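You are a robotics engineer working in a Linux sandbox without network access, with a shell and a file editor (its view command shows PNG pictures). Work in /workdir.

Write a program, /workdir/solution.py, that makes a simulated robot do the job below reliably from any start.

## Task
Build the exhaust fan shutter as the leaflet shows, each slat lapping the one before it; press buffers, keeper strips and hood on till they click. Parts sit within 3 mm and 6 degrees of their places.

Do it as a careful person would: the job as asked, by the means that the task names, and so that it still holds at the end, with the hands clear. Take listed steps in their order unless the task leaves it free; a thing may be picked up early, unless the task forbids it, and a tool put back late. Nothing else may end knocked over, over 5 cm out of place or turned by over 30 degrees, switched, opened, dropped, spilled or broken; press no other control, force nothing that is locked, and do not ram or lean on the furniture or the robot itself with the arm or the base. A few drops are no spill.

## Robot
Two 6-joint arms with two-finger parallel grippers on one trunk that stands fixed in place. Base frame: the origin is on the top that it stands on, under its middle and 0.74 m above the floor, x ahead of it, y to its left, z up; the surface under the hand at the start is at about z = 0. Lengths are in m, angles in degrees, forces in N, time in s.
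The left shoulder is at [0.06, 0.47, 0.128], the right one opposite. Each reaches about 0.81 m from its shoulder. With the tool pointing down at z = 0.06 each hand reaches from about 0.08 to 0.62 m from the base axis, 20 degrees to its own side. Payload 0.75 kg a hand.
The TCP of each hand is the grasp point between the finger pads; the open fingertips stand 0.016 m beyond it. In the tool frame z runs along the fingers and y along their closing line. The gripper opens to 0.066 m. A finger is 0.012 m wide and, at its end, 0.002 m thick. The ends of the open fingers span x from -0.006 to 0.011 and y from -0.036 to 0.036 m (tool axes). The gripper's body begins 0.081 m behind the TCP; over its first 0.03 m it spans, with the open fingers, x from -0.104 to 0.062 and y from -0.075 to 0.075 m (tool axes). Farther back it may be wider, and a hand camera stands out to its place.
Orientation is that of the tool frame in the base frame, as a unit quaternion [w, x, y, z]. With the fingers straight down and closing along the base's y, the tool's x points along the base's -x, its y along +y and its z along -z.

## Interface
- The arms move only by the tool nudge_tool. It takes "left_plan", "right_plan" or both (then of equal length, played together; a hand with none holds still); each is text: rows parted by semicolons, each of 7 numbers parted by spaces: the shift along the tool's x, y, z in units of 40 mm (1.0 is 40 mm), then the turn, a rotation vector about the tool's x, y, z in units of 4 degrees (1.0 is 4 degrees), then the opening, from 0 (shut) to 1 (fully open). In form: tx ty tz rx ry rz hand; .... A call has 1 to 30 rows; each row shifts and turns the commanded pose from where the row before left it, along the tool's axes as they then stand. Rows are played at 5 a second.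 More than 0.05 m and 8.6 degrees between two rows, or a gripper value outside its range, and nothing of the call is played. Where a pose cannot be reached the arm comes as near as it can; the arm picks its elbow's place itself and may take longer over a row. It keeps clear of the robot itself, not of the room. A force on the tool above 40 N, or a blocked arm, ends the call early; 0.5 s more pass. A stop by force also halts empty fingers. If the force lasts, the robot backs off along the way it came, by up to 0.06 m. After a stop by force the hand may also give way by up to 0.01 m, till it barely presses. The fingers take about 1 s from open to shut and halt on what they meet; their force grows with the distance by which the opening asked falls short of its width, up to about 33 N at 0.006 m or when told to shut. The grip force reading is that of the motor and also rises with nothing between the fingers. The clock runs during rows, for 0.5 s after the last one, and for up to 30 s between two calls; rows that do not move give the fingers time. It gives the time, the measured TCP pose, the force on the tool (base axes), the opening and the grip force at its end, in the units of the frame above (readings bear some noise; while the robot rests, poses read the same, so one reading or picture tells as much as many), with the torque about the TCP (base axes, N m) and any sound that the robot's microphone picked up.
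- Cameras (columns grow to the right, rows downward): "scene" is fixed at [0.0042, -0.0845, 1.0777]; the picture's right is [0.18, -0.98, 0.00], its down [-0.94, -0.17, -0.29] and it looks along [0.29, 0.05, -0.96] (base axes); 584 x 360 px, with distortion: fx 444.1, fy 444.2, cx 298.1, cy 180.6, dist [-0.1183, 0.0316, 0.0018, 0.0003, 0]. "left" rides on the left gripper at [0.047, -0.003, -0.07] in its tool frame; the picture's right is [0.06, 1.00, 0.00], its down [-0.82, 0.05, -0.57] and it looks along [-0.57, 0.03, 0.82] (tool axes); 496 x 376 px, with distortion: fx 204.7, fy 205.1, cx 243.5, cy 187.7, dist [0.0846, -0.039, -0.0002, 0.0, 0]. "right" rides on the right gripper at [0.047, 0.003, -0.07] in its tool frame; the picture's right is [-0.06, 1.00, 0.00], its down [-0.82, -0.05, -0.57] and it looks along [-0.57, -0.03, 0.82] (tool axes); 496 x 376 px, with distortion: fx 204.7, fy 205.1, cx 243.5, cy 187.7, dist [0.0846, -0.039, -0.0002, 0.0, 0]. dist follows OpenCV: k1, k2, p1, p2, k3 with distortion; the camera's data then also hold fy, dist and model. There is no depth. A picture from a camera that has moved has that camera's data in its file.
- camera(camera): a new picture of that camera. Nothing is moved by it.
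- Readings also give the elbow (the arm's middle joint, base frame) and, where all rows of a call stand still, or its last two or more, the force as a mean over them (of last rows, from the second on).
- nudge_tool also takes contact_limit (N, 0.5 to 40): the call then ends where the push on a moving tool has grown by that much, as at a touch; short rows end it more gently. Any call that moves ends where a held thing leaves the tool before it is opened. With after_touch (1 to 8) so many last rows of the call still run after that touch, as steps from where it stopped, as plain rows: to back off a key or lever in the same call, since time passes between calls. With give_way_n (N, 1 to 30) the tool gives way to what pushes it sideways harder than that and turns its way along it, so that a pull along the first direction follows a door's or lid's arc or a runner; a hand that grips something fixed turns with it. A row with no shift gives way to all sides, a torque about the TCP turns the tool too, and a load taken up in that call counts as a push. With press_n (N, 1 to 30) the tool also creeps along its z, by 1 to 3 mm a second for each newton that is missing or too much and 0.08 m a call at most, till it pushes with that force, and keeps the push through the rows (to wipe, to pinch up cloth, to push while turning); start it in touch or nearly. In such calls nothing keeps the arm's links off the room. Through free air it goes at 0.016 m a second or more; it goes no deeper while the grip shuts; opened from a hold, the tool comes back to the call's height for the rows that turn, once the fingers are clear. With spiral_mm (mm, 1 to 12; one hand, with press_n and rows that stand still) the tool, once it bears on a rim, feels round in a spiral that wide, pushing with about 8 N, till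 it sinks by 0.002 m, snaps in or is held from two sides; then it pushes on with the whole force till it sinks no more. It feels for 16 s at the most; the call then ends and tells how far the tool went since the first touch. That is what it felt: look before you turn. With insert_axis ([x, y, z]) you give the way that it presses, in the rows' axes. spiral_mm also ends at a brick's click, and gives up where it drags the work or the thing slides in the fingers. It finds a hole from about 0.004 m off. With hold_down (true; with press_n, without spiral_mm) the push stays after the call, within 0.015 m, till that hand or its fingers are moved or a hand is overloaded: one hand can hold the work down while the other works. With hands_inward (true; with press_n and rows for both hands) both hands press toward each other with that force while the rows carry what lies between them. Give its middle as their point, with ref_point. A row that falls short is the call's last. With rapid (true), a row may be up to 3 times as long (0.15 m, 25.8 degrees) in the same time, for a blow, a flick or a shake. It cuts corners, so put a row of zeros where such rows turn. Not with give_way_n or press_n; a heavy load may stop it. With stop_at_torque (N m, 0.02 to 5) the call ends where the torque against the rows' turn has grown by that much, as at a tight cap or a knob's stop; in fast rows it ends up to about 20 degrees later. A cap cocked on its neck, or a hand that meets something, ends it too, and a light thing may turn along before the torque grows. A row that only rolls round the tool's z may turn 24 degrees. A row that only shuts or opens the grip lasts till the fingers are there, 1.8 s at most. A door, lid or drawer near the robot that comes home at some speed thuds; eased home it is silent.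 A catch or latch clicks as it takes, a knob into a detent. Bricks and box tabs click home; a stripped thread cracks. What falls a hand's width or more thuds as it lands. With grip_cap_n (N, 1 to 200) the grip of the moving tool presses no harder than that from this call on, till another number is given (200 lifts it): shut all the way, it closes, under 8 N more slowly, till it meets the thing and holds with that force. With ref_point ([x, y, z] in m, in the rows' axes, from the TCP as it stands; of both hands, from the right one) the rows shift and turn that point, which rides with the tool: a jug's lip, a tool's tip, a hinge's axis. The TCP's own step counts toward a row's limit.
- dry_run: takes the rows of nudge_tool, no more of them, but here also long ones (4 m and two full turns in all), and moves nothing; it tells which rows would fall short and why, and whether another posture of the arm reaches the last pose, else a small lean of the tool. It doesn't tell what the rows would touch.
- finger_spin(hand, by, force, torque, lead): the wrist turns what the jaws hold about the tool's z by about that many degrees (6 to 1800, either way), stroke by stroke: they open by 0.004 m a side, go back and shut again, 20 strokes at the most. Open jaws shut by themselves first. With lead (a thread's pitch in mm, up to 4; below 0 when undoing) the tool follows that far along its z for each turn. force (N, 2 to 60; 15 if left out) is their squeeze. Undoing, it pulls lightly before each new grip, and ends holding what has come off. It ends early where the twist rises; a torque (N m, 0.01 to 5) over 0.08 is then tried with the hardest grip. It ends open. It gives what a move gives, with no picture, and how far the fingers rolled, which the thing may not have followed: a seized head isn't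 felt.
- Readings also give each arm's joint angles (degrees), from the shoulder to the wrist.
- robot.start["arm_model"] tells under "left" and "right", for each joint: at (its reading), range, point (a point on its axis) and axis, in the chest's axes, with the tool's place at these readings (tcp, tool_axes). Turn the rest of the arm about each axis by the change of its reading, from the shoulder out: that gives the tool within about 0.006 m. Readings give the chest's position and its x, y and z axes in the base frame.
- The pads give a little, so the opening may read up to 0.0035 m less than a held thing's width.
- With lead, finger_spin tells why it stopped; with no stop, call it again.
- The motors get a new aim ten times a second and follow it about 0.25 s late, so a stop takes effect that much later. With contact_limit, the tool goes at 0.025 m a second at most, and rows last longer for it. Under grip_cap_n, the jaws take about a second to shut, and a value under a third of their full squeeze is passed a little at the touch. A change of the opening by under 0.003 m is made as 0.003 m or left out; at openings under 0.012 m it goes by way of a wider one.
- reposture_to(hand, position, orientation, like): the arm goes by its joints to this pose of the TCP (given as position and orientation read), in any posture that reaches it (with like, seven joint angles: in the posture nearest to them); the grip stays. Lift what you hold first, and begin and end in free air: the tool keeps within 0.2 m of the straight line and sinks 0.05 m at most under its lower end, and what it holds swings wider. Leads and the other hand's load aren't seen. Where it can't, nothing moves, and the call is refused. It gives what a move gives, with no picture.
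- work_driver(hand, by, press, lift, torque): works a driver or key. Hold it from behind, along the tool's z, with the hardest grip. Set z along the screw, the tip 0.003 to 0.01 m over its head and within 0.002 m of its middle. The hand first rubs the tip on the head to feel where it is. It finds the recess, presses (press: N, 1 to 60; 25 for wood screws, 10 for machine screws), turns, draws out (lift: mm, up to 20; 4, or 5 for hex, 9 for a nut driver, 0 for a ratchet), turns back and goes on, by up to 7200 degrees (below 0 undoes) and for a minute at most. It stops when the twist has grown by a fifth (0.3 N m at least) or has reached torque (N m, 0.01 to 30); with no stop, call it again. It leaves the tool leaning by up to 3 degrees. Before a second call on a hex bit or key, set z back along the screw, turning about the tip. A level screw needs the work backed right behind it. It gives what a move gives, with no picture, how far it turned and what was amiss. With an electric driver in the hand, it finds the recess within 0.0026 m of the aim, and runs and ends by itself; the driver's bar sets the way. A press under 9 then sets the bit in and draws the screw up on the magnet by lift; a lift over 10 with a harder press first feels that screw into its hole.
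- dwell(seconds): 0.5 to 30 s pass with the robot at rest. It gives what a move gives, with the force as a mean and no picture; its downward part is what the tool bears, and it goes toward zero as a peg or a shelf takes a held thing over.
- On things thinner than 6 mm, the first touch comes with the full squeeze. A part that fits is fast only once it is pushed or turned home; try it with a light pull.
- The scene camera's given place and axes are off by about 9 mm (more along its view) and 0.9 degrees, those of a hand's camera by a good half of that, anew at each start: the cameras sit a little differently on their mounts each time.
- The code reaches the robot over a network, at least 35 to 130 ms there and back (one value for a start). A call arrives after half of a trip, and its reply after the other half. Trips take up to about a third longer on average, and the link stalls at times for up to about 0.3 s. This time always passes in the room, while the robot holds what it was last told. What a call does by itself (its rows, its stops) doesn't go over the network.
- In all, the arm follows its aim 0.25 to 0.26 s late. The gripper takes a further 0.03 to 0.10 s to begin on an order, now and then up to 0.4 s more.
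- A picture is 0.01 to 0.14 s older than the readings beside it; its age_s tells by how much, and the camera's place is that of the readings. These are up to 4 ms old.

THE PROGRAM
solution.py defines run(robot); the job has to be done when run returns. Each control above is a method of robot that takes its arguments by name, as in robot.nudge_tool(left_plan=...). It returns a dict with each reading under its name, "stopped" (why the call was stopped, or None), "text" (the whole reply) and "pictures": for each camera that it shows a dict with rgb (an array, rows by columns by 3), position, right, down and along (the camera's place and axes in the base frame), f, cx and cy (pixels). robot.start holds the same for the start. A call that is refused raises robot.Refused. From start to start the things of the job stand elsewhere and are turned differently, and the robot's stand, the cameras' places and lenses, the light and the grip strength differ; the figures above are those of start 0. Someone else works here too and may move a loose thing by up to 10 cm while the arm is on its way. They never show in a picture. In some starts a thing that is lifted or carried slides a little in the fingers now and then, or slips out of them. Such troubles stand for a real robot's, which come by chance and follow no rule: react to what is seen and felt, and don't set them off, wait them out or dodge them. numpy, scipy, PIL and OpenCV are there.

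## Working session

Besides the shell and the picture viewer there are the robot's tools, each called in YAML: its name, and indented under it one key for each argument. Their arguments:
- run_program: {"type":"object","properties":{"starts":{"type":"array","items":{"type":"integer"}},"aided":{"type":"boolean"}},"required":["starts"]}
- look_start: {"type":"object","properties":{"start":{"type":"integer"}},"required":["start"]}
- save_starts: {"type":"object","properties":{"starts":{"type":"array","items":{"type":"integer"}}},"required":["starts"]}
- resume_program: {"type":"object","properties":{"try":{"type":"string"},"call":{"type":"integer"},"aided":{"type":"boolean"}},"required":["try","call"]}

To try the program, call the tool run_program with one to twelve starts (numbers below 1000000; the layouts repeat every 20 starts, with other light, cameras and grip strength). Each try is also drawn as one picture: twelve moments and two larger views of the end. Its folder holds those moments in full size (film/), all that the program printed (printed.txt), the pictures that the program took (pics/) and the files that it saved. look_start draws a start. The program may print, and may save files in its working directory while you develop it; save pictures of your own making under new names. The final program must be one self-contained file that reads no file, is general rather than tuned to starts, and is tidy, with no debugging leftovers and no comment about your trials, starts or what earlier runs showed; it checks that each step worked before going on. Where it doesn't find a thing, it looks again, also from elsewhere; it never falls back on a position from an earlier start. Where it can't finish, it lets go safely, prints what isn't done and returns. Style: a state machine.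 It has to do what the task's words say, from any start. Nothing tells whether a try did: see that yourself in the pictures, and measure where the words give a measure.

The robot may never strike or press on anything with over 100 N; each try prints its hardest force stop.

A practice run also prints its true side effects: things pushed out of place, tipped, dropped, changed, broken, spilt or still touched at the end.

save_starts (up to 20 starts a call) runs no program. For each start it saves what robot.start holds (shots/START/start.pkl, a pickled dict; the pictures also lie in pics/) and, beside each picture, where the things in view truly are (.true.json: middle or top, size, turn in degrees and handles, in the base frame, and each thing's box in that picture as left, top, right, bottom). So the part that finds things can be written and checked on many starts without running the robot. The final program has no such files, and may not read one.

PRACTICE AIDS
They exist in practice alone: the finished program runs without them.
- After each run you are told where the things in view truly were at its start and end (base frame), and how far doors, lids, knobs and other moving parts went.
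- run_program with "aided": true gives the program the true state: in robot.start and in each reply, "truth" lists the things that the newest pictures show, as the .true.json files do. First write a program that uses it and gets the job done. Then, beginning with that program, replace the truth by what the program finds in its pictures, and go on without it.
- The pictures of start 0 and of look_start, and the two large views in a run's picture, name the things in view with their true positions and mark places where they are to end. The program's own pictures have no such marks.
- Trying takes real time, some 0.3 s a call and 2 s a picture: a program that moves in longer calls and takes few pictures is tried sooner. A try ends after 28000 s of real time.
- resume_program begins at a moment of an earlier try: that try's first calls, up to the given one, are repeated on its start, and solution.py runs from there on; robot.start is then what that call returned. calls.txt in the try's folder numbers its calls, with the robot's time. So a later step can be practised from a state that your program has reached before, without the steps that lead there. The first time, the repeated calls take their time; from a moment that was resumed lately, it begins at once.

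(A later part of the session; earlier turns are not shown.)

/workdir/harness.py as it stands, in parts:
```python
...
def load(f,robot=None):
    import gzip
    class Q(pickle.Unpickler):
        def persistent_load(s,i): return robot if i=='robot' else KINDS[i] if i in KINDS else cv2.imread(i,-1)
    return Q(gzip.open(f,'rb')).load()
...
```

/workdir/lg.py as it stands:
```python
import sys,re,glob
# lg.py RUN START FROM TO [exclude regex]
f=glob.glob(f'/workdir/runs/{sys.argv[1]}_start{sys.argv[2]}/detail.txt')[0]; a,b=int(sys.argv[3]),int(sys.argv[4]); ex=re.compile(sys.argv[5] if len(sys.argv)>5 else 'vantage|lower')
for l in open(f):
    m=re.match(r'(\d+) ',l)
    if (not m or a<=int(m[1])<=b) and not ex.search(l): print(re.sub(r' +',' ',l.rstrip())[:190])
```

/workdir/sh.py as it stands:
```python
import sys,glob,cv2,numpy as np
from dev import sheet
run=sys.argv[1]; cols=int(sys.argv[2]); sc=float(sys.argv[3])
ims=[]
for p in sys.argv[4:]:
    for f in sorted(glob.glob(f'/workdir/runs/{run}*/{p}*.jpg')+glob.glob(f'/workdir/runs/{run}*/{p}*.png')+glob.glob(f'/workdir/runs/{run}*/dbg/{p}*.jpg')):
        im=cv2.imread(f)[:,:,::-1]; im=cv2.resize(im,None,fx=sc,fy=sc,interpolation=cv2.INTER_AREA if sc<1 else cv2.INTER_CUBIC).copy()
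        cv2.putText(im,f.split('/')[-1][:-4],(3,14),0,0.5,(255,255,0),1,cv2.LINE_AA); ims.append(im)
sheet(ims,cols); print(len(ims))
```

```bash
cd /workdir; python lg.py 026 0 195 280 'lower|sight frame|examine frame' | cut -c1-200 | tail -32; python - <<'E'
import pickle,numpy as np
for run,ns in (('026_start0',(264,277)),('026_start4',(304,))):
  M=pickle.load(open(f'runs/{run}/moves.pkl','rb'))
  for n,k,o in M:
    if n in ns: print(n,'\n'.join(l for l in o['text'].split('\n') if not l.startswith(('left','chest'))))
E
```

```text
258 examine buffer 0.805 0 [63. 88. 90. 58. 56.] W0.90 m0.95 w0.94 c0.77 s1.4 n39
258 sight buffer W0.87 m0.93 w0.88 c0.77 s1.5 n58 [ 0.4 -0.1 0.4 -0.4 0.4 -2.9]
258 vantage right 3.19 (-20, 0, 27, 0, np.float64(0.13))
261 sight buffer W0.87 m0.95 w0.93 c0.70 s2.6 n67 [-0.1 -0.2 -3.6 -0.4 1.2 -0.9]
261 vantage right 5.17 (45, 0, 18, 20, np.float64(0.19))
263 sight buffer W0.82 m0.92 w0.92 c0.52 s1.1 n46 [ 0.8 0.5 -0.5 0.2 -0.6 -0.3]
263 hollow {1: np.float32(0.4507295), -1: np.float32(0.1922482)}
263 check [[148.4, 518.1, -14.1]] 89.3 False
263 STATE pick buffer 2 t=486.1 real=824
263 pick right 16 1 0 0 0 0.013
264 PRINT buffer, pick: the right arm was stopped: out of reach
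264 STATE recover buffer 2 t=491.3 real=830
266 STATE find buffer 2 t=494.1 real=835
266 leads [(0.67, [0.558, 0.508])]
266 vantage right 3.14 (0, 0, 18, 0, np.float64(0.22))
269 examine buffer 0.801 0 [65. 90. 91. 59. 58.] W0.91 m0.95 w0.94 c0.81 s2.0 n39
269 vantage right 2.86 (0, -15, 18, 0, np.float64(0.13))
271 examine buffer 0.813 0 [80. 89. 89. 79. 80.] W0.89 m0.95 w0.92 c0.81 s2.1 n58
271 sight buffer W0.92 m0.95 w0.92 c0.84 s0.6 n58 [ 0. 0.6 1.7 -0.2 0.5 0.5]
271 vantage right 3.19 (-20, 0, 27, 0, np.float64(0.13))
273 sight buffer W0.88 m0.95 w0.94 c0.69 s1.1 n68 [-0.1 -0.3 -1.4 -0.2 0.4 -0.6]
273 vantage right 5.17 (45, 0, 18, 20, np.float64(0.19))
275 sight buffer W0.78 m0.88 w0.85 c0.53 s1.0 n46 [ 0.4 0.5 -0.1 0.6 -0.6 0.1]
275 hollow {1: np.float32(0.5159806), -1: np.float32(0.16784737)}
275 check [[148.1, 518.1, -14.5]] 89 False
275 STATE pick buffer 2 t=522.7 real=876
275 pick right 16 -1 0 0 0 0.013
277 PRINT buffer, pick: the right arm was stopped: out of reach
277 STATE recover buffer 2 t=532.6 real=889
279 STATE find buffer 2 t=535.4 real=893
279 leads [(0.67, [0.558, 0.508])]
279 vantage right 3.14 (0, 0, 18, 0, np.float64(0.22))
264 t: 491.3
right_position: [0.2011, -0.3873, 0.0733]
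right_orientation: [-0.006, 0.834, -0.551, -0.038]
right_wrist_force: [-0.4, -0.4, 1.6]
right_torque: [-0.04, 0.07, -0.02]
right_gripper_width: 0.066
right_grasp_force: 0.1
right_joint angles: [25.4, -28.8, 0.0, 148.2, 4.6, 62.4, -89.9]
right_elbow: [-0.023, -0.51, 0.4201]
right hand out of reach, approached as far as the arm can: row 18 (row 18: the arm would meet the robot's body; short by 0.01 m and 0.0 degrees)
right joints allow a turn about the tool's z of: [0.0, -10.0]
277 t: 532.6
right_position: [0.2082, -0.3942, 0.062]
right_orientation: [-0.036, 0.554, 0.832, 0.002]
right_wrist_force: [0.9, -0.2, 1.2]
right_torque: [-0.03, 0.08, -0.03]
right_gripper_width: 0.066
right_grasp_force: 0.0
right_joint angles: [22.8, -26.3, 0.0, 149.0, 4.1, 59.4, 88.0]
right_elbow: [-0.0129, -0.5009, 0.4231]
right hand out of reach, approached as far as the arm can: row 8 (row 8: the arm would meet the robot's body; short by 0.01 m and 0.0 degrees)
right joints allow a turn about the tool's z of: [0.0, 0.0]
304 t: 491.7
right_position: [0.179, -0.3677, 0.0773]
right_orientation: [0.156, 0.316, 0.904, -0.243]
right_wrist_force: [-0.8, 0.1, 0.7]
right_torque: [-0.06, 0.02, -0.05]
right_gripper_width: 0.0659
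right_grasp_force: 0.1
right_joint angles: [65.9, -11.7, 0.0, 141.0, -20.0, 79.1, 113.3]
right_elbow: [0.059, -0.4721, 0.4338]
right hand out of reach, approached as far as the arm can: row 11 (row 11: the arm would meet the robot's body; short by 0.016 m and 0.0 degrees)
right joints allow a turn about the tool's z of: [60.0, -140.0]
```

```bash
cd /workdir; python lg.py 026 10 96 115 'lower|vantage' | cut -c1-200; python sh.py 026_start10 3 0.45 0106 0108_*held 0108_*sight 0112_*sight
```

```text
103 grip 10.8 12
105 held W0.83 m0.87 w0.80 c0.79 s0.5 n321 [ 0.4 0.2 0.7 -0.1 -0.1 -0.5]
105 STATE route insect screen 0 t=226.0 real=345
105 route 0.225 12.1
105 STATE insert insect screen 0 t=226.0 real=345
108 held W0.80 m0.85 w0.63 c0.86 s0.3 n322 [ 0.2 -0. 0.1 -0.2 0.1 0.3]
108 sight frame W0.81 m0.83 w0.58 c1.00 s0.5 n23 [ 0.3 -0.1 -0.1 -0.1 0. -0.1]
108 sight frame W0.82 m0.84 w0.60 c1.00 s0.4 n23 [ 0. -0. -0.2 -0.1 -0. -0.2]
108 sight frame W0.82 m0.84 w0.61 c1.00 s0.4 n23 [ 0. -0. -0.2 -0.1 -0. -0.2]
108 PRINT insect screen, insert: the frame is not where it was
108 STATE recover insect screen 0 t=234.9 real=359
110 STATE route insect screen 0 t=239.8 real=367
110 route 0.197 12.1
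110 STATE insert insect screen 0 t=239.8 real=367
112 held W0.81 m0.86 w0.65 c0.86 s0.0 n319 [ 0. -0. 0. 0.1 -0. 0. ]
112 sight frame W0.88 m0.89 w0.73 c1.00 s0.5 n23 [ 0.5 0.1 -0. -0. 0. -0.1]
112 sight frame W0.88 m0.89 w0.74 c1.00 s0.1 n23 [ 0.3 0.1 0. -0. 0. -0.2]
112 sight frame W0.88 m0.89 w0.73 c1.00 s0.1 n23 [ 0.4 0.1 0. -0. 0. -0.2]
112 PRINT insect screen, insert: the frame is not where it was
112 STATE recover insect screen 0 t=241.8 real=374
114 STATE set_down insect screen 0 t=246.6 real=382
114 parking 6.17 [[ 0.87 -0.5 0. 0.15] [-0.5 -0.87 0. -0.3 ] [ 0. 0. -1. 0.02] [ 0. 0. 0. 1. ]]
7
```

View /workdir/v/m.png

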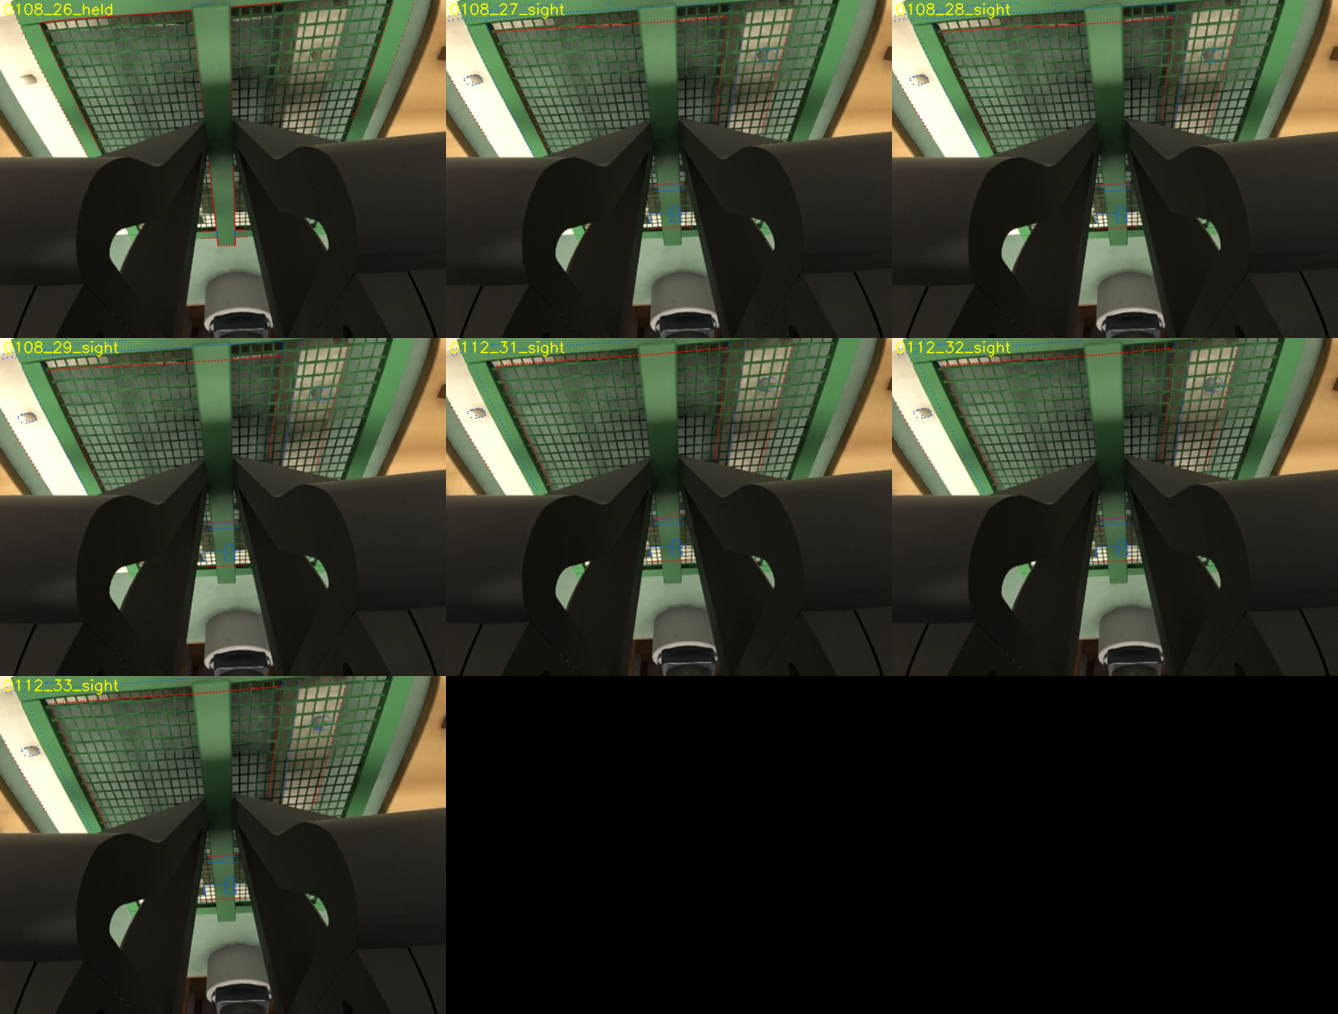

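```bash
cd /workdir; python lg.py 026 12 532 580 'lower|sight frame' | cut -c1-200; python sh.py 026_start12 3 0.45 054 055 056 057
```

```text
532 examine hood 0.397 90 [46. 40. 37. 40. 43. 47. 42. 36.] W0.47 m0.41 w0.22 c0.92 s2.9 n133
532 vantage left 4.48 (0, 0, 18, 20, np.float64(0.22))
535 examine hood 0.394 90 [41. 38. 43. 43. 35. 35. 38. 38.] W0.41 m0.30 w0.14 c1.00 s2.7 n198
536 vantage right 4.64 (20, 15, 18, 0, np.float64(0.22))
538 examine hood 0.391 90 [39. 36. 37. 42. 39. 43. 40. 36.] W0.43 m0.37 w0.16 c0.89 s2.4 n132
538 vantage right 4.74 (0, -15, 27, 20, np.float64(0.16))
539 ! stopped in row 21 (right hand): the force on the tool passed its limit at 59 N (the readings are from after the stop); the commanded pose is now the measured one stopped in row 21 (rig
539 PRINT hood, find: the right arm was stopped: stopped in row 21 (right hand): the force on the tool passed its limit at 59 N (the readings are from after the stop); the commanded pose is 
539 STATE recover hood 10 t=872.8 real=1464
541 STATE find hood 10 t=875.6 real=1468
541 leads [(0.63, [0.494, -0.247]), (0.6, [0.494, -0.124]), (0.58, [0.131, 0.428]), (0.56, [0.494, 0.17]), (0.49, [0.239, 0.638])]
541 vantage right 4 (0, 0, 18, 0, np.float64(0.28))
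544 examine hood 0.62 144 [74. 60. 95. 92. 70. 87. 67. 76.] W0.95 m0.98 w0.97 c1.00 s3.6 n113
544 vantage right 3.14 (0, 0, 18, 0, np.float64(0.22))
547 examine hood 0.706 144 [54. 55. 95. 94. 88. 88. 79. 77.] W0.95 m0.97 w0.95 c1.00 s3.0 n147
547 vantage right 2.71 (0, 0, 27, 0, np.float64(0.19))
549 examine hood 0.689 144 [43. 42. 72. 86. 50. 67. 56. 50.] W0.86 m0.90 w0.77 c0.95 s2.9 n158
549 vantage right 2.79 (20, 0, 27, 0, np.float64(0.16))
552 examine hood 0.622 144 [39. 41. 71. 90. 55. 58. 57. 57.] W0.90 m0.94 w0.85 c0.94 s3.1 n147
552 sight hood W0.94 m0.94 w0.91 c1.00 s1.9 n113 [-0.3 0.7 2.9 1.3 0.4 -0.2]
552 sight hood W0.91 m0.94 w0.85 c0.94 s1.2 n147 [ 0.1 -0. 0.2 0.3 0.7 0.1]
552 sight hood W0.89 m0.90 w0.80 c0.98 s1.1 n158 [ 0.7 -0.2 -0.6 -0.4 0.1 -0.2]
552 check [[-311.3, 223.4, -24.8], [-148.1, 171.0, -25.1]] 83.3 False
552 STATE pick hood 10 t=912.5 real=1515
552 pick right 9.98 1 0.046 -10 0 0.013
554 sight hood W0.90 m0.93 w0.80 c0.95 s0.9 n150 [-0.5 -0. -0.4 -0.3 0.4 -0. ]
562 grip 35.2 37
564 held W0.85 m0.87 w0.65 c1.00 s0.4 n159 [ 0.4 0.7 -2.1 -6.5 4.7 -0.5]
564 STATE route hood 10 t=927.5 real=1538
564 route inf 8.52
564 STATE hand_over hood 10 t=927.5 real=1538
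564 meeting 1.03 (array([[-0.98, 0.14, 0.16, 0.25], [ 0. , -0.75, 0.66, -0.16], [ 0.22, 0.64, 0.74, 0.13], [ 0. , 0. , 0. , 1. ]]), array([[-0.98, 0. , -0.17, -0.03], [ 0. , 1. , 0. , 0. ], 
565 ! stopped in row 27 (right hand): the held thing left the tool; the commanded pose is now the measured one stopped in row 27 (right hand): the held thing left the tool; the commanded pos
565 PRINT hood, hand_over: the right arm was stopped: stopped in row 27 (right hand): the held thing left the tool; the commanded pose is now the measured one
565 STATE recover hood 10 t=934.5 real=1552
567 STATE find hood 10 t=937.3 real=1556
567 leads [(0.6, [0.494, -0.124]), (0.58, [0.131, 0.428]), (0.56, [0.494, 0.17]), (0.49, [0.239, 0.638]), (0.46, [0.368, 0.629])]
567 vantage right 3.64 (20, 0, 18, 0, np.float64(0.22))
569 examine hood 0.631 12 [49. 45. 67. 91. 55. 90. 65. 63.] W0.91 m0.92 w0.85 c1.00 s1.7 n151
569 vantage right 2.71 (0, 0, 27, 0, np.float64(0.19))
571 examine hood 0.683 12 [56. 61. 75. 94. 67. 92. 74. 69.] W0.94 m0.93 w0.91 c1.00 s1.4 n171
571 sight hood W0.91 m0.91 w0.86 c1.00 s2.0 n154 [-0.7 -0.4 2.5 -1.3 0.8 -0.1]
571 check [[47.2, 71.9, -17.4], [49.0, 54.7, -22.1]] 103 False
571 STATE pick hood 10 t=947.6 real=1579
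571 pick right 12.1 1 0.046 10 12 0.013
573 sight hood W0.97 m0.98 w0.95 c1.00 s1.6 n154 [ 0.3 -0. 0.5 -1.1 0.3 0.1]
578 PRINT hood, pick: something is in the fingers' way
578 STATE recover hood 10 t=957.5 real=1598
580 STATE find hood 10 t=960.3 real=1604
580 leads [(0.6, [0.494, -0.124]), (0.58, [0.134, 0.431]), (0.56, [0.494, 0.17]), (0.49, [0.239, 0.638]), (0.46, [0.368, 0.629])]
580 vantage right 4.02 (20, 0, 18, 0, np.float64(0.22))
13
```

View /workdir/v/m.png

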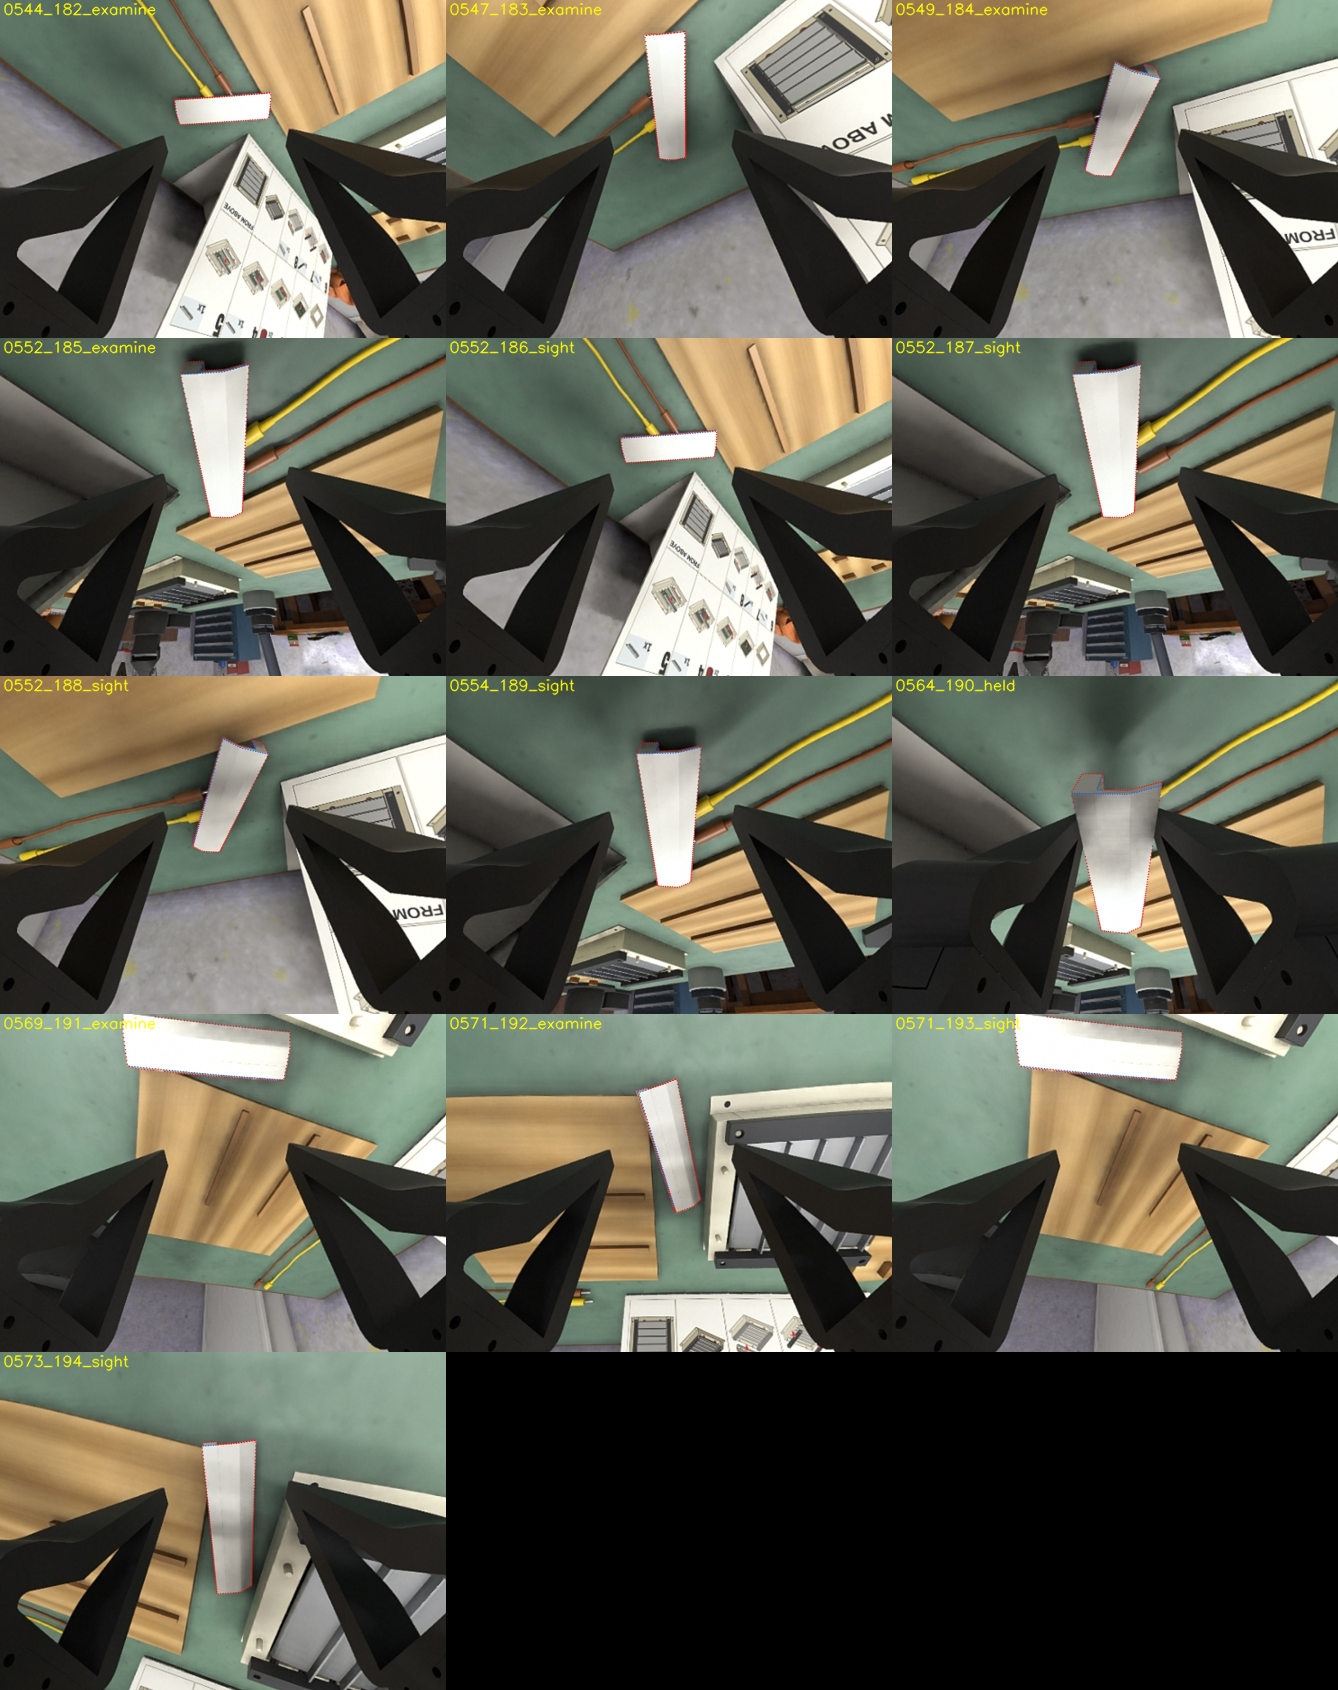

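```bash
cd /workdir; ls; wc -l src/*.py; cat harness.py rs.py lg.py ed.py sh.py
```

```text
__pycache__
cal_frame.py
dev.py
e1.py
ed.py
exp1.py
exp2.py
exp3.py
fits.pkl
gather.py
grab.py
harness.py
lg.py
lib0.py
models.py
off.py
old
p1.py
p2.py
p3.py
pics
plot.py
rs.py
runs
sh.py
shots
solution.py
src
start0
store
t1.py
t10.py
t11.py
t12.py
t13.py
t14.py
t15.py
t16.py
t17.py
t18.py
t19.py
t2.py
t20.py
t3.py
t4.py
t5.py
t6.py
t7.py
t8.py
t9.py
v
vis0.py
   99 src/body.py
   80 src/geom.py
  230 src/hand.py
  495 src/job.py
   53 src/kin.py
  114 src/parts.py
  254 src/plan.py
  133 src/scene.py
   96 src/seek.py
  101 src/shape.py
  207 src/view.py
   82 src/world.py
 1944 total
"""Dev harness: logs, overlays and checkpoints for the Job."""
import sys,os,pickle,time,hashlib,io,traceback
sys.path.insert(0,'/workdir')
from src.job import *
import src.job as J
from dev import draw,U
np.set_printoptions(linewidth=200,suppress=True,precision=2)
KINDS=dict(FRAME=FRAME,SCREEN=SCREEN,BUFFER=BUFFER,SLAT=SLAT,KEEPER=KEEPER,HOOD=HOOD)
os.makedirs('/workdir/store',exist_ok=True)
class Tap:
    def __init__(s,robot,n=0): s.r=robot; s.start=robot.start; s.Refused=robot.Refused; s.n=n; s.truth=robot.start.get('truth'); s.t=robot.start.get('t')
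    def __getattr__(s,name):
        def f(**k):
            s.n+=1; out=getattr(s.r,name)(**k); s.truth=out.get('truth') or s.truth; s.t=out.get('t',s.t)
            if name=='nudge_tool': S.moves.append((s.n,k,{a:b for a,b in out.items() if a not in('pictures','truth')}))
            odd=[l for l in out['text'].split('\n') if l and not l.startswith(('left','right','t:','chest','camera','stops so far'))]
            if (odd or out.get('stopped')) and name!='camera': say('    !',out.get('stopped'),' | '.join(odd)[:400])
            return out
        return f
def revive(cls,d,gain):
    v=cls.__new__(cls); v.__dict__.update(d); v.maps={}; v.image=cv2.GaussianBlur((v.rgb*gain).astype(np.float32),(0,0),0.6); return v
class P(pickle.Pickler):
    def persistent_id(s,o):
        if isinstance(o,Tap): return 'robot'
        if isinstance(o,Kind): return [k for k in KINDS if KINDS[k] is o][0]
        if isinstance(o,np.ndarray) and o.dtype==np.uint8 and o.size>50000:
            f='/workdir/store/'+hashlib.md5(o.tobytes()).hexdigest()+'.png'
            if not os.path.exists(f): cv2.imwrite(f,o)
            return f
    def reducer_override(s,o):
        if isinstance(o,View): return revive,(View,{k:v for k,v in o.__dict__.items() if k not in('image','maps')},o.stance.body.gain)
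        return NotImplemented
def dump(o,f):
    import gzip
    with gzip.open(f,'wb',1) as g: P(g).dump(o)
def load(f,robot=None):
    import gzip
    class Q(pickle.Unpickler):
        def persistent_load(s,i): return robot if i=='robot' else KINDS[i] if i in KINDS else cv2.imread(i,-1)
    return Q(gzip.open(f,'rb')).load()
S=SimpleNamespace(moves=[],tap=None,log=None,k=0,stop=None,t0=time.time())
class Stop(BaseException): pass
def say(*w):
    line=' '.join('%.3g'%x if isinstance(x,(float,np.floating)) else str(x).replace('\n','') for x in w)
    print(S.tap.n if S.tap else '',line,file=S.log or sys.stdout,flush=True)
def out(*w):
    w=list(w)
    if w[0]=='STATE':
        job=w[2]; say('STATE',w[1],job.kind.name,len(job.scene.seated),'t=%s real=%d'%(S.tap.t,time.time()-S.t0))
        dump((job,w[1]),'ck/%04d_%s.pkl'%(S.tap.n,w[1]))
        if S.stop and S.stop(job,w[1]): raise Stop
        return
    if w[0]=='TRACE':
        if not isinstance(w[1],Trouble): print(traceback.format_exc(limit=-3)); say(traceback.format_exc())
        return
    vs=[i for i,x in enumerate(w) if isinstance(x,View)]
    if vs:
        i=vs[0]; v=w[i]; rest=w[i+1:]; w=w[:i]; items=[]
        if rest:
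            kind,fit=rest[:2]
            if fit is None: w.append('no fit')
            else:
                w.append('W%.2f m%.2f w%.2f c%.2f s%.1f n%d'%(worth(fit),fit.match,fit.weakest,fit.colour,fit.strain,fit.count)); items=[(kind.shape,fit.T)]
                if len(rest)>2: w.append(np.round(both(v.camera[:3,:3])@gap(fit.T,rest[2])*U,1))
        if S.tap:
            S.k+=1; cv2.imwrite('dbg/%04d_%d_%s.jpg'%(S.tap.n,S.k,w[0].strip()),draw(v,items,2)[:,:,::-1])
            dump((v,rest),'dbg/%04d_%d_%s.pkl'%(S.tap.n,S.k,w[0].strip()))
    say(*w)
note.out=out
def go(robot,resume=None,stop=None,tweak=None,only=None):
    if only:
        SEATS[:]=[SEATS[i] for i in only]; old=Scene.is_loose
        Scene.is_loose=lambda s,l: old(s,l) and not(l.kind is HOOD and l.point[1]>0.2)
    for d in('ck','dbg'): os.makedirs(d,exist_ok=True)
    S.log=open('detail.txt','w'); S.stop=stop; S.t0=time.time()
    if isinstance(resume,(list,tuple)):
        def far(f):
            job,_=load('/workdir/runs/'+f); st=robot.start; d=0
            for h in job.hands:
                if h.side+'_position' in st: d+=np.abs(np.array(st[h.side+'_position'])-h.reply[h.side+'_position']).sum()*(h is job.hand)
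                elif h.side in st.get('pictures',{}): d+=np.abs(np.array(st['pictures'][h.side]['position'])-(h.read_pose(h.reply)@h.told_mount)[:3,3]).sum()
            return d
        resume=min(resume,key=far); print('resumed',resume)
    S.tap=Tap(robot,int(os.path.basename(resume)[:4]) if resume else 0)
    J.print=lambda *w:(print(S.tap.n,*w),say('PRINT',*w))
    job,state=load('/workdir/runs/'+resume,S.tap) if resume else (Job(S.tap),'begin')
    if tweak: state=tweak(job,state) or state
    try: job.run(state)
    except Stop: pass
    except Exception: traceback.print_exc(limit=-3,file=sys.stdout); say(traceback.format_exc())
    pickle.dump(S.moves,open('moves.pkl','wb'))
    print('end: seated',len(job.scene.seated),'calls',S.tap.n,'t',S.tap.t,'real',int(time.time()-S.t0),'cpu',int(time.process_time()),'MB',__import__('resource').getrusage(0).ru_maxrss//1024)
import sys,glob
import os; ONLY=os.environ.get('ONLY'); stop=sys.argv[1]; L=[]
for a in sys.argv[2:]:
    run,n=a.split(':'); f=sorted(glob.glob(f'/workdir/runs/{run}/ck/{n}*.pkl'))[0]; L.append(f.split('runs/')[1])
open('/workdir/solution.py','w').write(f'''import sys; sys.path.insert(0,'/workdir')
import harness as H
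def run(robot):
    H.go(robot, resume={L or None!r}, only={ONLY}, stop=lambda job,state: {stop})
'''); print(L)
import sys,re,glob
# lg.py RUN START FROM TO [exclude regex]
f=glob.glob(f'/workdir/runs/{sys.argv[1]}_start{sys.argv[2]}/detail.txt')[0]; a,b=int(sys.argv[3]),int(sys.argv[4]); ex=re.compile(sys.argv[5] if len(sys.argv)>5 else 'vantage|lower')
for l in open(f):
    m=re.match(r'(\d+) ',l)
    if (not m or a<=int(m[1])<=b) and not ex.search(l): print(re.sub(r' +',' ',l.rstrip())[:190])
def sub(f,a,b,n=1):
    f='/workdir/src/'+f+'.py' if '.' not in f else f
    s=open(f).read(); assert s.count(a)>=1,(f,a); assert n==0 or s.count(a)==n,(f,a,s.count(a)); open(f,'w').write(s.replace(a,b))
def span(f,a,b,new):
    f='/workdir/src/'+f+'.py'; s=open(f).read(); i=s.index(a); j=s.index(b,i+1); open(f,'w').write(s[:i]+new+s[j:])
import sys,glob,cv2,numpy as np
from dev import sheet
run=sys.argv[1]; cols=int(sys.argv[2]); sc=float(sys.argv[3])
ims=[]
for p in sys.argv[4:]:
    for f in sorted(glob.glob(f'/workdir/runs/{run}*/{p}*.jpg')+glob.glob(f'/workdir/runs/{run}*/{p}*.png')+glob.glob(f'/workdir/runs/{run}*/dbg/{p}*.jpg')):
        im=cv2.imread(f)[:,:,::-1]; im=cv2.resize(im,None,fx=sc,fy=sc,interpolation=cv2.INTER_AREA if sc<1 else cv2.INTER_CUBIC).copy()
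        cv2.putText(im,f.split('/')[-1][:-4],(3,14),0,0.5,(255,255,0),1,cv2.LINE_AA); ims.append(im)
sheet(ims,cols); print(len(ims))
```

```bash
cd /workdir; cat src/geom.py src/kin.py src/body.py src/world.py
```

```text
import itertools
from types import SimpleNamespace

import cv2
import numpy as np
from scipy.linalg import block_diag, eigh
from scipy.ndimage import minimum_filter1d
from scipy.spatial.transform import Rotation

MM = 0.001
X, Y, Z = np.eye(3)


def unit(v):
    return v / np.linalg.norm(v, axis=-1, keepdims=True)


def rot(vector):
    return Rotation.from_rotvec(vector).as_matrix()


def turn(axis, degrees):
    return rot(np.radians(degrees) * np.asarray(axis, float))


def rotvec(R):
    return Rotation.from_matrix(R).as_rotvec()


def pose(R=None, p=(0, 0, 0)):
    T = np.eye(4)
    if R is not None:
        T[:3, :3] = R
    T[:3, 3] = p
    return T


def inv(T):
    return pose(T[:3, :3].T, -T[:3, :3].T @ T[:3, 3])


def apply(T, points):
    return np.asarray(points) @ T[:3, :3].T + T[:3, 3]


def nudged(T, d):
    """T shifted by d[:3] and turned by d[3:] about its own origin, both in the outer axes."""
    return pose(rot(d[3:]) @ T[:3, :3], T[:3, 3] + d[:3])


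def gap(A, B):
    """The six numbers d for which nudged(B, d) is A."""
    return np.r_[A[:3, 3] - B[:3, 3], rotvec(A[:3, :3] @ B[:3, :3].T)]


def skew(v):
    return np.array([[0, -v[2], v[1]], [v[2], 0, -v[0]], [-v[1], v[0], 0]])


def raised(T, height):
    return pose(p=(0, 0, height)) @ T


def angle(a, b):
    """The angle between two directions, in degrees."""
    return np.degrees(np.arccos(np.clip(unit(a) @ unit(b), -1, 1)))


def heading(T):
    """The direction of a pose's x axis seen from above, in degrees."""
    return np.degrees(np.arctan2(T[1, 0], T[0, 0]))


def wrap(degrees):
    return (degrees + 180) % 360 - 180


def note(*words):  #DEV
    note.out(*words)  #DEV
note.out = lambda *words: None  #DEV
from src.geom import *

JOINTS = [0, 1, 3, 4, 5, 6]
DOWN = np.diag([-1.0, 1.0, -1.0])


class Chain:
    """An arm's joints as the robot describes them. Angles are in radians."""

    def __init__(self, model, chest):
        self.zero = np.radians(model["at"])[JOINTS]
        self.range = np.radians(model["range"])[JOINTS]
        self.points = np.array(model["point"])[JOINTS] + chest
        self.axes = unit(np.array(model["axis"])[JOINTS])
        self.cross = np.array([skew(a) for a in self.axes])
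        self.tool = pose(Rotation.from_matrix(np.array(model["tool_axes"]).T).as_matrix(), np.array(model["tcp"]) + chest)

    def links(self, q):
        """The tool's pose, and a point and the direction of each joint's axis."""
        R, p, points, axes = np.eye(3), np.zeros(3), [], []
        for turned, point, axis, K in zip(q - self.zero, self.points, self.axes, self.cross):
            points.append(R @ point + p)
            axes.append(R @ axis)
            R = R @ (np.eye(3) + np.sin(turned) * K + (1 - np.cos(turned)) * K @ K)
            p = points[-1] - R @ point
        return pose(R, p) @ self.tool, np.array(points), np.array(axes)

    def forward(self, q):
        return self.links(q)[0]

    def jacobian(self, q):
        T, points, axes = self.links(q)
        return np.c_[np.cross(axes, T[:3, 3] - points), axes].T

    def inverse(self, T, q):
        """The joint angles near q that bring the tool to T, or None."""
        weight = np.array([1, 1, 1, 0.2, 0.2, 0.2])
        for _ in range(25):
            now, points, axes = self.links(q)
            miss = gap(T, now) * weight
            if np.abs(miss).max() < 1e-6:
                return q
            J = np.c_[np.cross(axes, now[:3, 3] - points), axes].T * weight[:, None]
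            step = np.linalg.solve(J.T @ J + 1e-6 * np.eye(6), J.T @ miss)
            q = q + step * min(1, 0.5 / np.abs(step).max())
        return None

    def weight_torque(self, q):
        """The torque of the arm's own weight about each joint."""
        T, p, axes = self.links(q)
        masses = [(1, (p[1] + p[2]) / 2, 0.8), (2, (p[2] + p[3]) / 2, 0.35), (3, (p[3] + p[4]) / 2, 0.35),
                  (5, T[:3, 3] - 0.11 * T[:3, 2], 0.7)]
        return sum((np.arange(6) <= link) * (axes * np.cross(at - p, -9.81 * kg * Z)).sum(1) for link, at, kg in masses)
from src.kin import *
from src.view import *

FULL_OPENING = 0.066
TIP = 0.016
USUAL_LOAD = np.array([0, 4.5, 3, 0, 0, 0])
# Spread of an arm's unknown errors: joint offsets, give under its weight, place of its base, place of its camera.
ERROR_SPREAD = np.r_[np.radians([1.0, 1.5, 1.5, 3.0, 3.0, 3.0]), np.radians([0.3, 0.3, 1.0, 1.0]),
                     [3 * MM] * 3, np.radians([0.3] * 2), [1.2 * MM] * 3, np.radians([0.5] * 3)]


class Fingers:
    """The outline of the two open fingers in the tool's axes, in the manner of a Shape."""

    tint, spacing = "black", 4.0
    OUTLINE = np.array([(15.1, 14.4, -14), (8.8, 2.3, 16), (-0.95, 0, 16), (-17.65, 4.6, -30)]) * MM

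    @classmethod
    def edges(cls, eye, spacing):
        share = np.linspace(0.07, 0.95, 16)[:, None]
        points, across = [], []
        for side in (-1, 1):
            outline = (cls.OUTLINE + Y * FULL_OPENING / 2) * (1, side, 1)
            for head, tail in (outline[:2], outline[2:]):
                points.append(head + (tail - head) * share)
                rays = points[-1] - eye
                across.append(side * unit(np.cross(rays, tail - head)) * np.linalg.norm(rays, axis=1)[:, None])
        return np.vstack(points), np.vstack(across), np.ones(4 * len(share), bool)

    @classmethod
    def covers(cls, opening):
        """Closed outlines round all that the fingers and their knuckles hide from the camera."""
        finger = [(11, 2, 17.5), (9, -1, 17.5), (-2, -1, 17.5), (-10.3, 1, -6), (-18.7, 3, -30), (-27, 3, -54), (0, 0.5, -82),
                  (22, 27, -44), (16.4, 14.6, -14)]
        knuckle = [(32, 8, -51), (32.3, 19.5, -52), (30.5, 24.5, -54), (26, 27, -57), (22, 27.5, -60), (19, 29, -70),
                   (10, 34, -79), (10, 2, -79)]
        return [(np.array(outline) * MM + Y * opening / 2) * (1, side, 1) for outline in (finger, knuckle) for side in (-1, 1)]


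class Body:
    """Where an arm's fingers and camera truly are, given its readings."""

    def __init__(self, start, side):
        self.side = side
        self.chain = Chain(start["arm_model"][side], start["chest position"])
        self.gain = colour_gain(start["pictures"][side]["rgb"])
        self.told_mount = inv(self.read_pose(start)) @ self.told_camera(start["pictures"][side])
        self.mount = self.told_mount
        self.errors = np.zeros(len(ERROR_SPREAD))

    def read_pose(self, reply):
        w, x, y, z = reply[self.side + "_orientation"]
        return pose(Rotation.from_quat([x, y, z, w]).as_matrix(), reply[self.side + "_position"])

    @staticmethod
    def told_camera(picture):
        axes = np.c_[picture["right"], picture["down"], picture["along"]]
        return pose(Rotation.from_matrix(axes).as_matrix(), picture["position"])

    def joints(self, reply):
        """The joint angles of a reply, refined by the finer reading of the tool's pose."""
        q = np.radians(reply[self.side + "_joint angles"])[JOINTS]
        weight = np.repeat([1 / (0.1 * MM), 1 / np.radians(0.04)], 3)
        J, miss = self.chain.jacobian(q) * weight[:, None], gap(self.read_pose(reply), self.chain.forward(q)) * weight
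        return q + np.linalg.solve(J.T @ J + np.eye(6) / np.radians(0.1) ** 2, J.T @ miss)

    def find_fingers(self, picture):
        """Learns from the open fingers in a picture how the camera sits on the hand."""
        view = View(picture, self.gain)
        found = view.fit(Fingers, inv(self.told_mount), np.diag(np.repeat([6 * MM, np.radians(0.3)], 3) ** 2))
        if found:
            self.mount = inv(found.T)
        return found

    def offsets(self, q, errors):
        return errors[:6] + np.r_[0, errors[6:10], 0] * (self.chain.weight_torque(q) - USUAL_LOAD)

    def ends(self, errors):
        base = nudged(pose(p=self.chain.points[1]), np.r_[errors[10:15], 0]) @ pose(p=-self.chain.points[1])
        return base, nudged(np.eye(4), errors[15:])

    def tool(self, q, errors=None):
        errors = self.errors if errors is None else errors
        base, hand = self.ends(errors)
        return base @ self.chain.forward(q + self.offsets(q, errors)) @ hand

    def camera(self, q, errors=None):
        return self.tool(q, errors) @ self.mount

    def view(self, picture, reply):
        """A picture as a View, with the stance of the arm that took it."""
        view = View(picture, self.gain)
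        for outline in Fingers.covers(reply[self.side + "_gripper_width"]):
            view.hide(apply(inv(self.mount), outline))
        q = self.joints(reply)
        camera = self.camera(q)
        slopes = np.array([gap(self.camera(q, self.errors + d), camera) for d in 1e-5 * np.eye(len(self.errors))]).T / 1e-5
        view.stance = SimpleNamespace(body=self, q=q, slopes=slopes)
        return view
from src.body import *

# What one picture's reckoned camera pose may be off by, however well the arm's errors are known.
VIEW_NOISE = np.diag(np.repeat([0.4 * MM, np.radians(0.12)], 3) ** 2)
SHAPE_NOISE = np.diag(np.repeat([0.3 * MM, np.radians(0.2)], 3) ** 2)


def spread(shift, height, tilt, yaw):
    """The covariance of a pose, from its uncertainties in mm and degrees."""
    return np.diag(np.r_[np.array([shift, shift, height]) * MM, np.radians([tilt, tilt, yaw])] ** 2)


def both(R):
    return np.kron(np.eye(2), R)


class Place:
    """Where a thing stands for as long as nothing moves it."""

    def __init__(self, T, doubt):
        self.T, self.guess, self.doubt, self.cov, self.slot = T, T, doubt, doubt, None


class World:
    """Estimates the arms' errors and the places of things together, from all that the cameras have seen."""

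    def __init__(self, bodies):
        self.bodies, self.places, self.sightings = bodies, [], []
        self.cov = np.diag(np.tile(ERROR_SPREAD, len(bodies)) ** 2)

    def columns(self, stance):
        return len(ERROR_SPREAD) * self.bodies.index(stance.body) + np.arange(len(ERROR_SPREAD))

    def model(self, stance, place):
        """A place's pose in the camera's axes, its slopes by the arm's errors and by the place, and its noise."""
        camera = stance.body.camera(stance.q)
        into = both(camera[:3, :3].T)
        lever = np.eye(6)
        lever[:3, 3:] = -skew(place.T[:3, 3] - camera[:3, 3])
        return inv(camera) @ place.T, np.c_[-into @ lever @ stance.slopes, into], into @ lever @ VIEW_NOISE @ lever.T @ into.T

    def expect(self, view, place):
        """A place's pose in the camera's axes, and the covariance of that."""
        T, slopes, noise = self.model(view.stance, place)
        columns = self.columns(view.stance)
        if place.slot is None:
            cov = block_diag(self.cov[np.ix_(columns, columns)], place.doubt)
        else:
            columns = np.r_[columns, place.slot]
            cov = self.cov[np.ix_(columns, columns)]
        return T, slopes @ cov @ slopes.T + noise

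    def add(self, view, place, fit):
        if place.slot is None:
            place.slot = len(self.bodies) * len(ERROR_SPREAD) + 6 * len(self.places) + np.arange(6)
            self.places.append(place)
        self.sightings.append((view.stance, place, fit))
        self.solve()

    def solve(self):
        count = len(self.bodies) * len(ERROR_SPREAD)
        for turn_number in range(5):
            normal = block_diag(np.diag(np.tile(ERROR_SPREAD, len(self.bodies)) ** -2), *(np.linalg.inv(p.doubt) for p in self.places))
            pull = normal @ np.concatenate([-b.errors for b in self.bodies] + [gap(p.guess, p.T) for p in self.places])
            for stance, place, fit in self.sightings:
                T, slopes, noise = self.model(stance, place)
                miss = gap(fit.measured, T)
                weight = np.linalg.solve(fit.information @ (noise + SHAPE_NOISE) + np.eye(6), fit.information)
                fit.chi = miss @ weight @ miss  #DEV
                if turn_number or fit is not self.sightings[-1][2]:
                    weight = weight / (1 + miss @ weight @ miss / 25)
                columns = np.r_[self.columns(stance), place.slot]
                normal[np.ix_(columns, columns)] += slopes.T @ weight @ slopes
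                pull[columns] += slopes.T @ weight @ miss
            self.cov = np.linalg.inv(normal)
            step = self.cov @ pull
            for body, part in zip(self.bodies, np.split(step[:count], len(self.bodies))):
                body.errors = body.errors + part
            for place in self.places:
                place.T, place.cov = nudged(place.T, step[place.slot]), self.cov[np.ix_(place.slot, place.slot)]
            if turn_number and np.abs(step).max() < 1e-3:
                break
```

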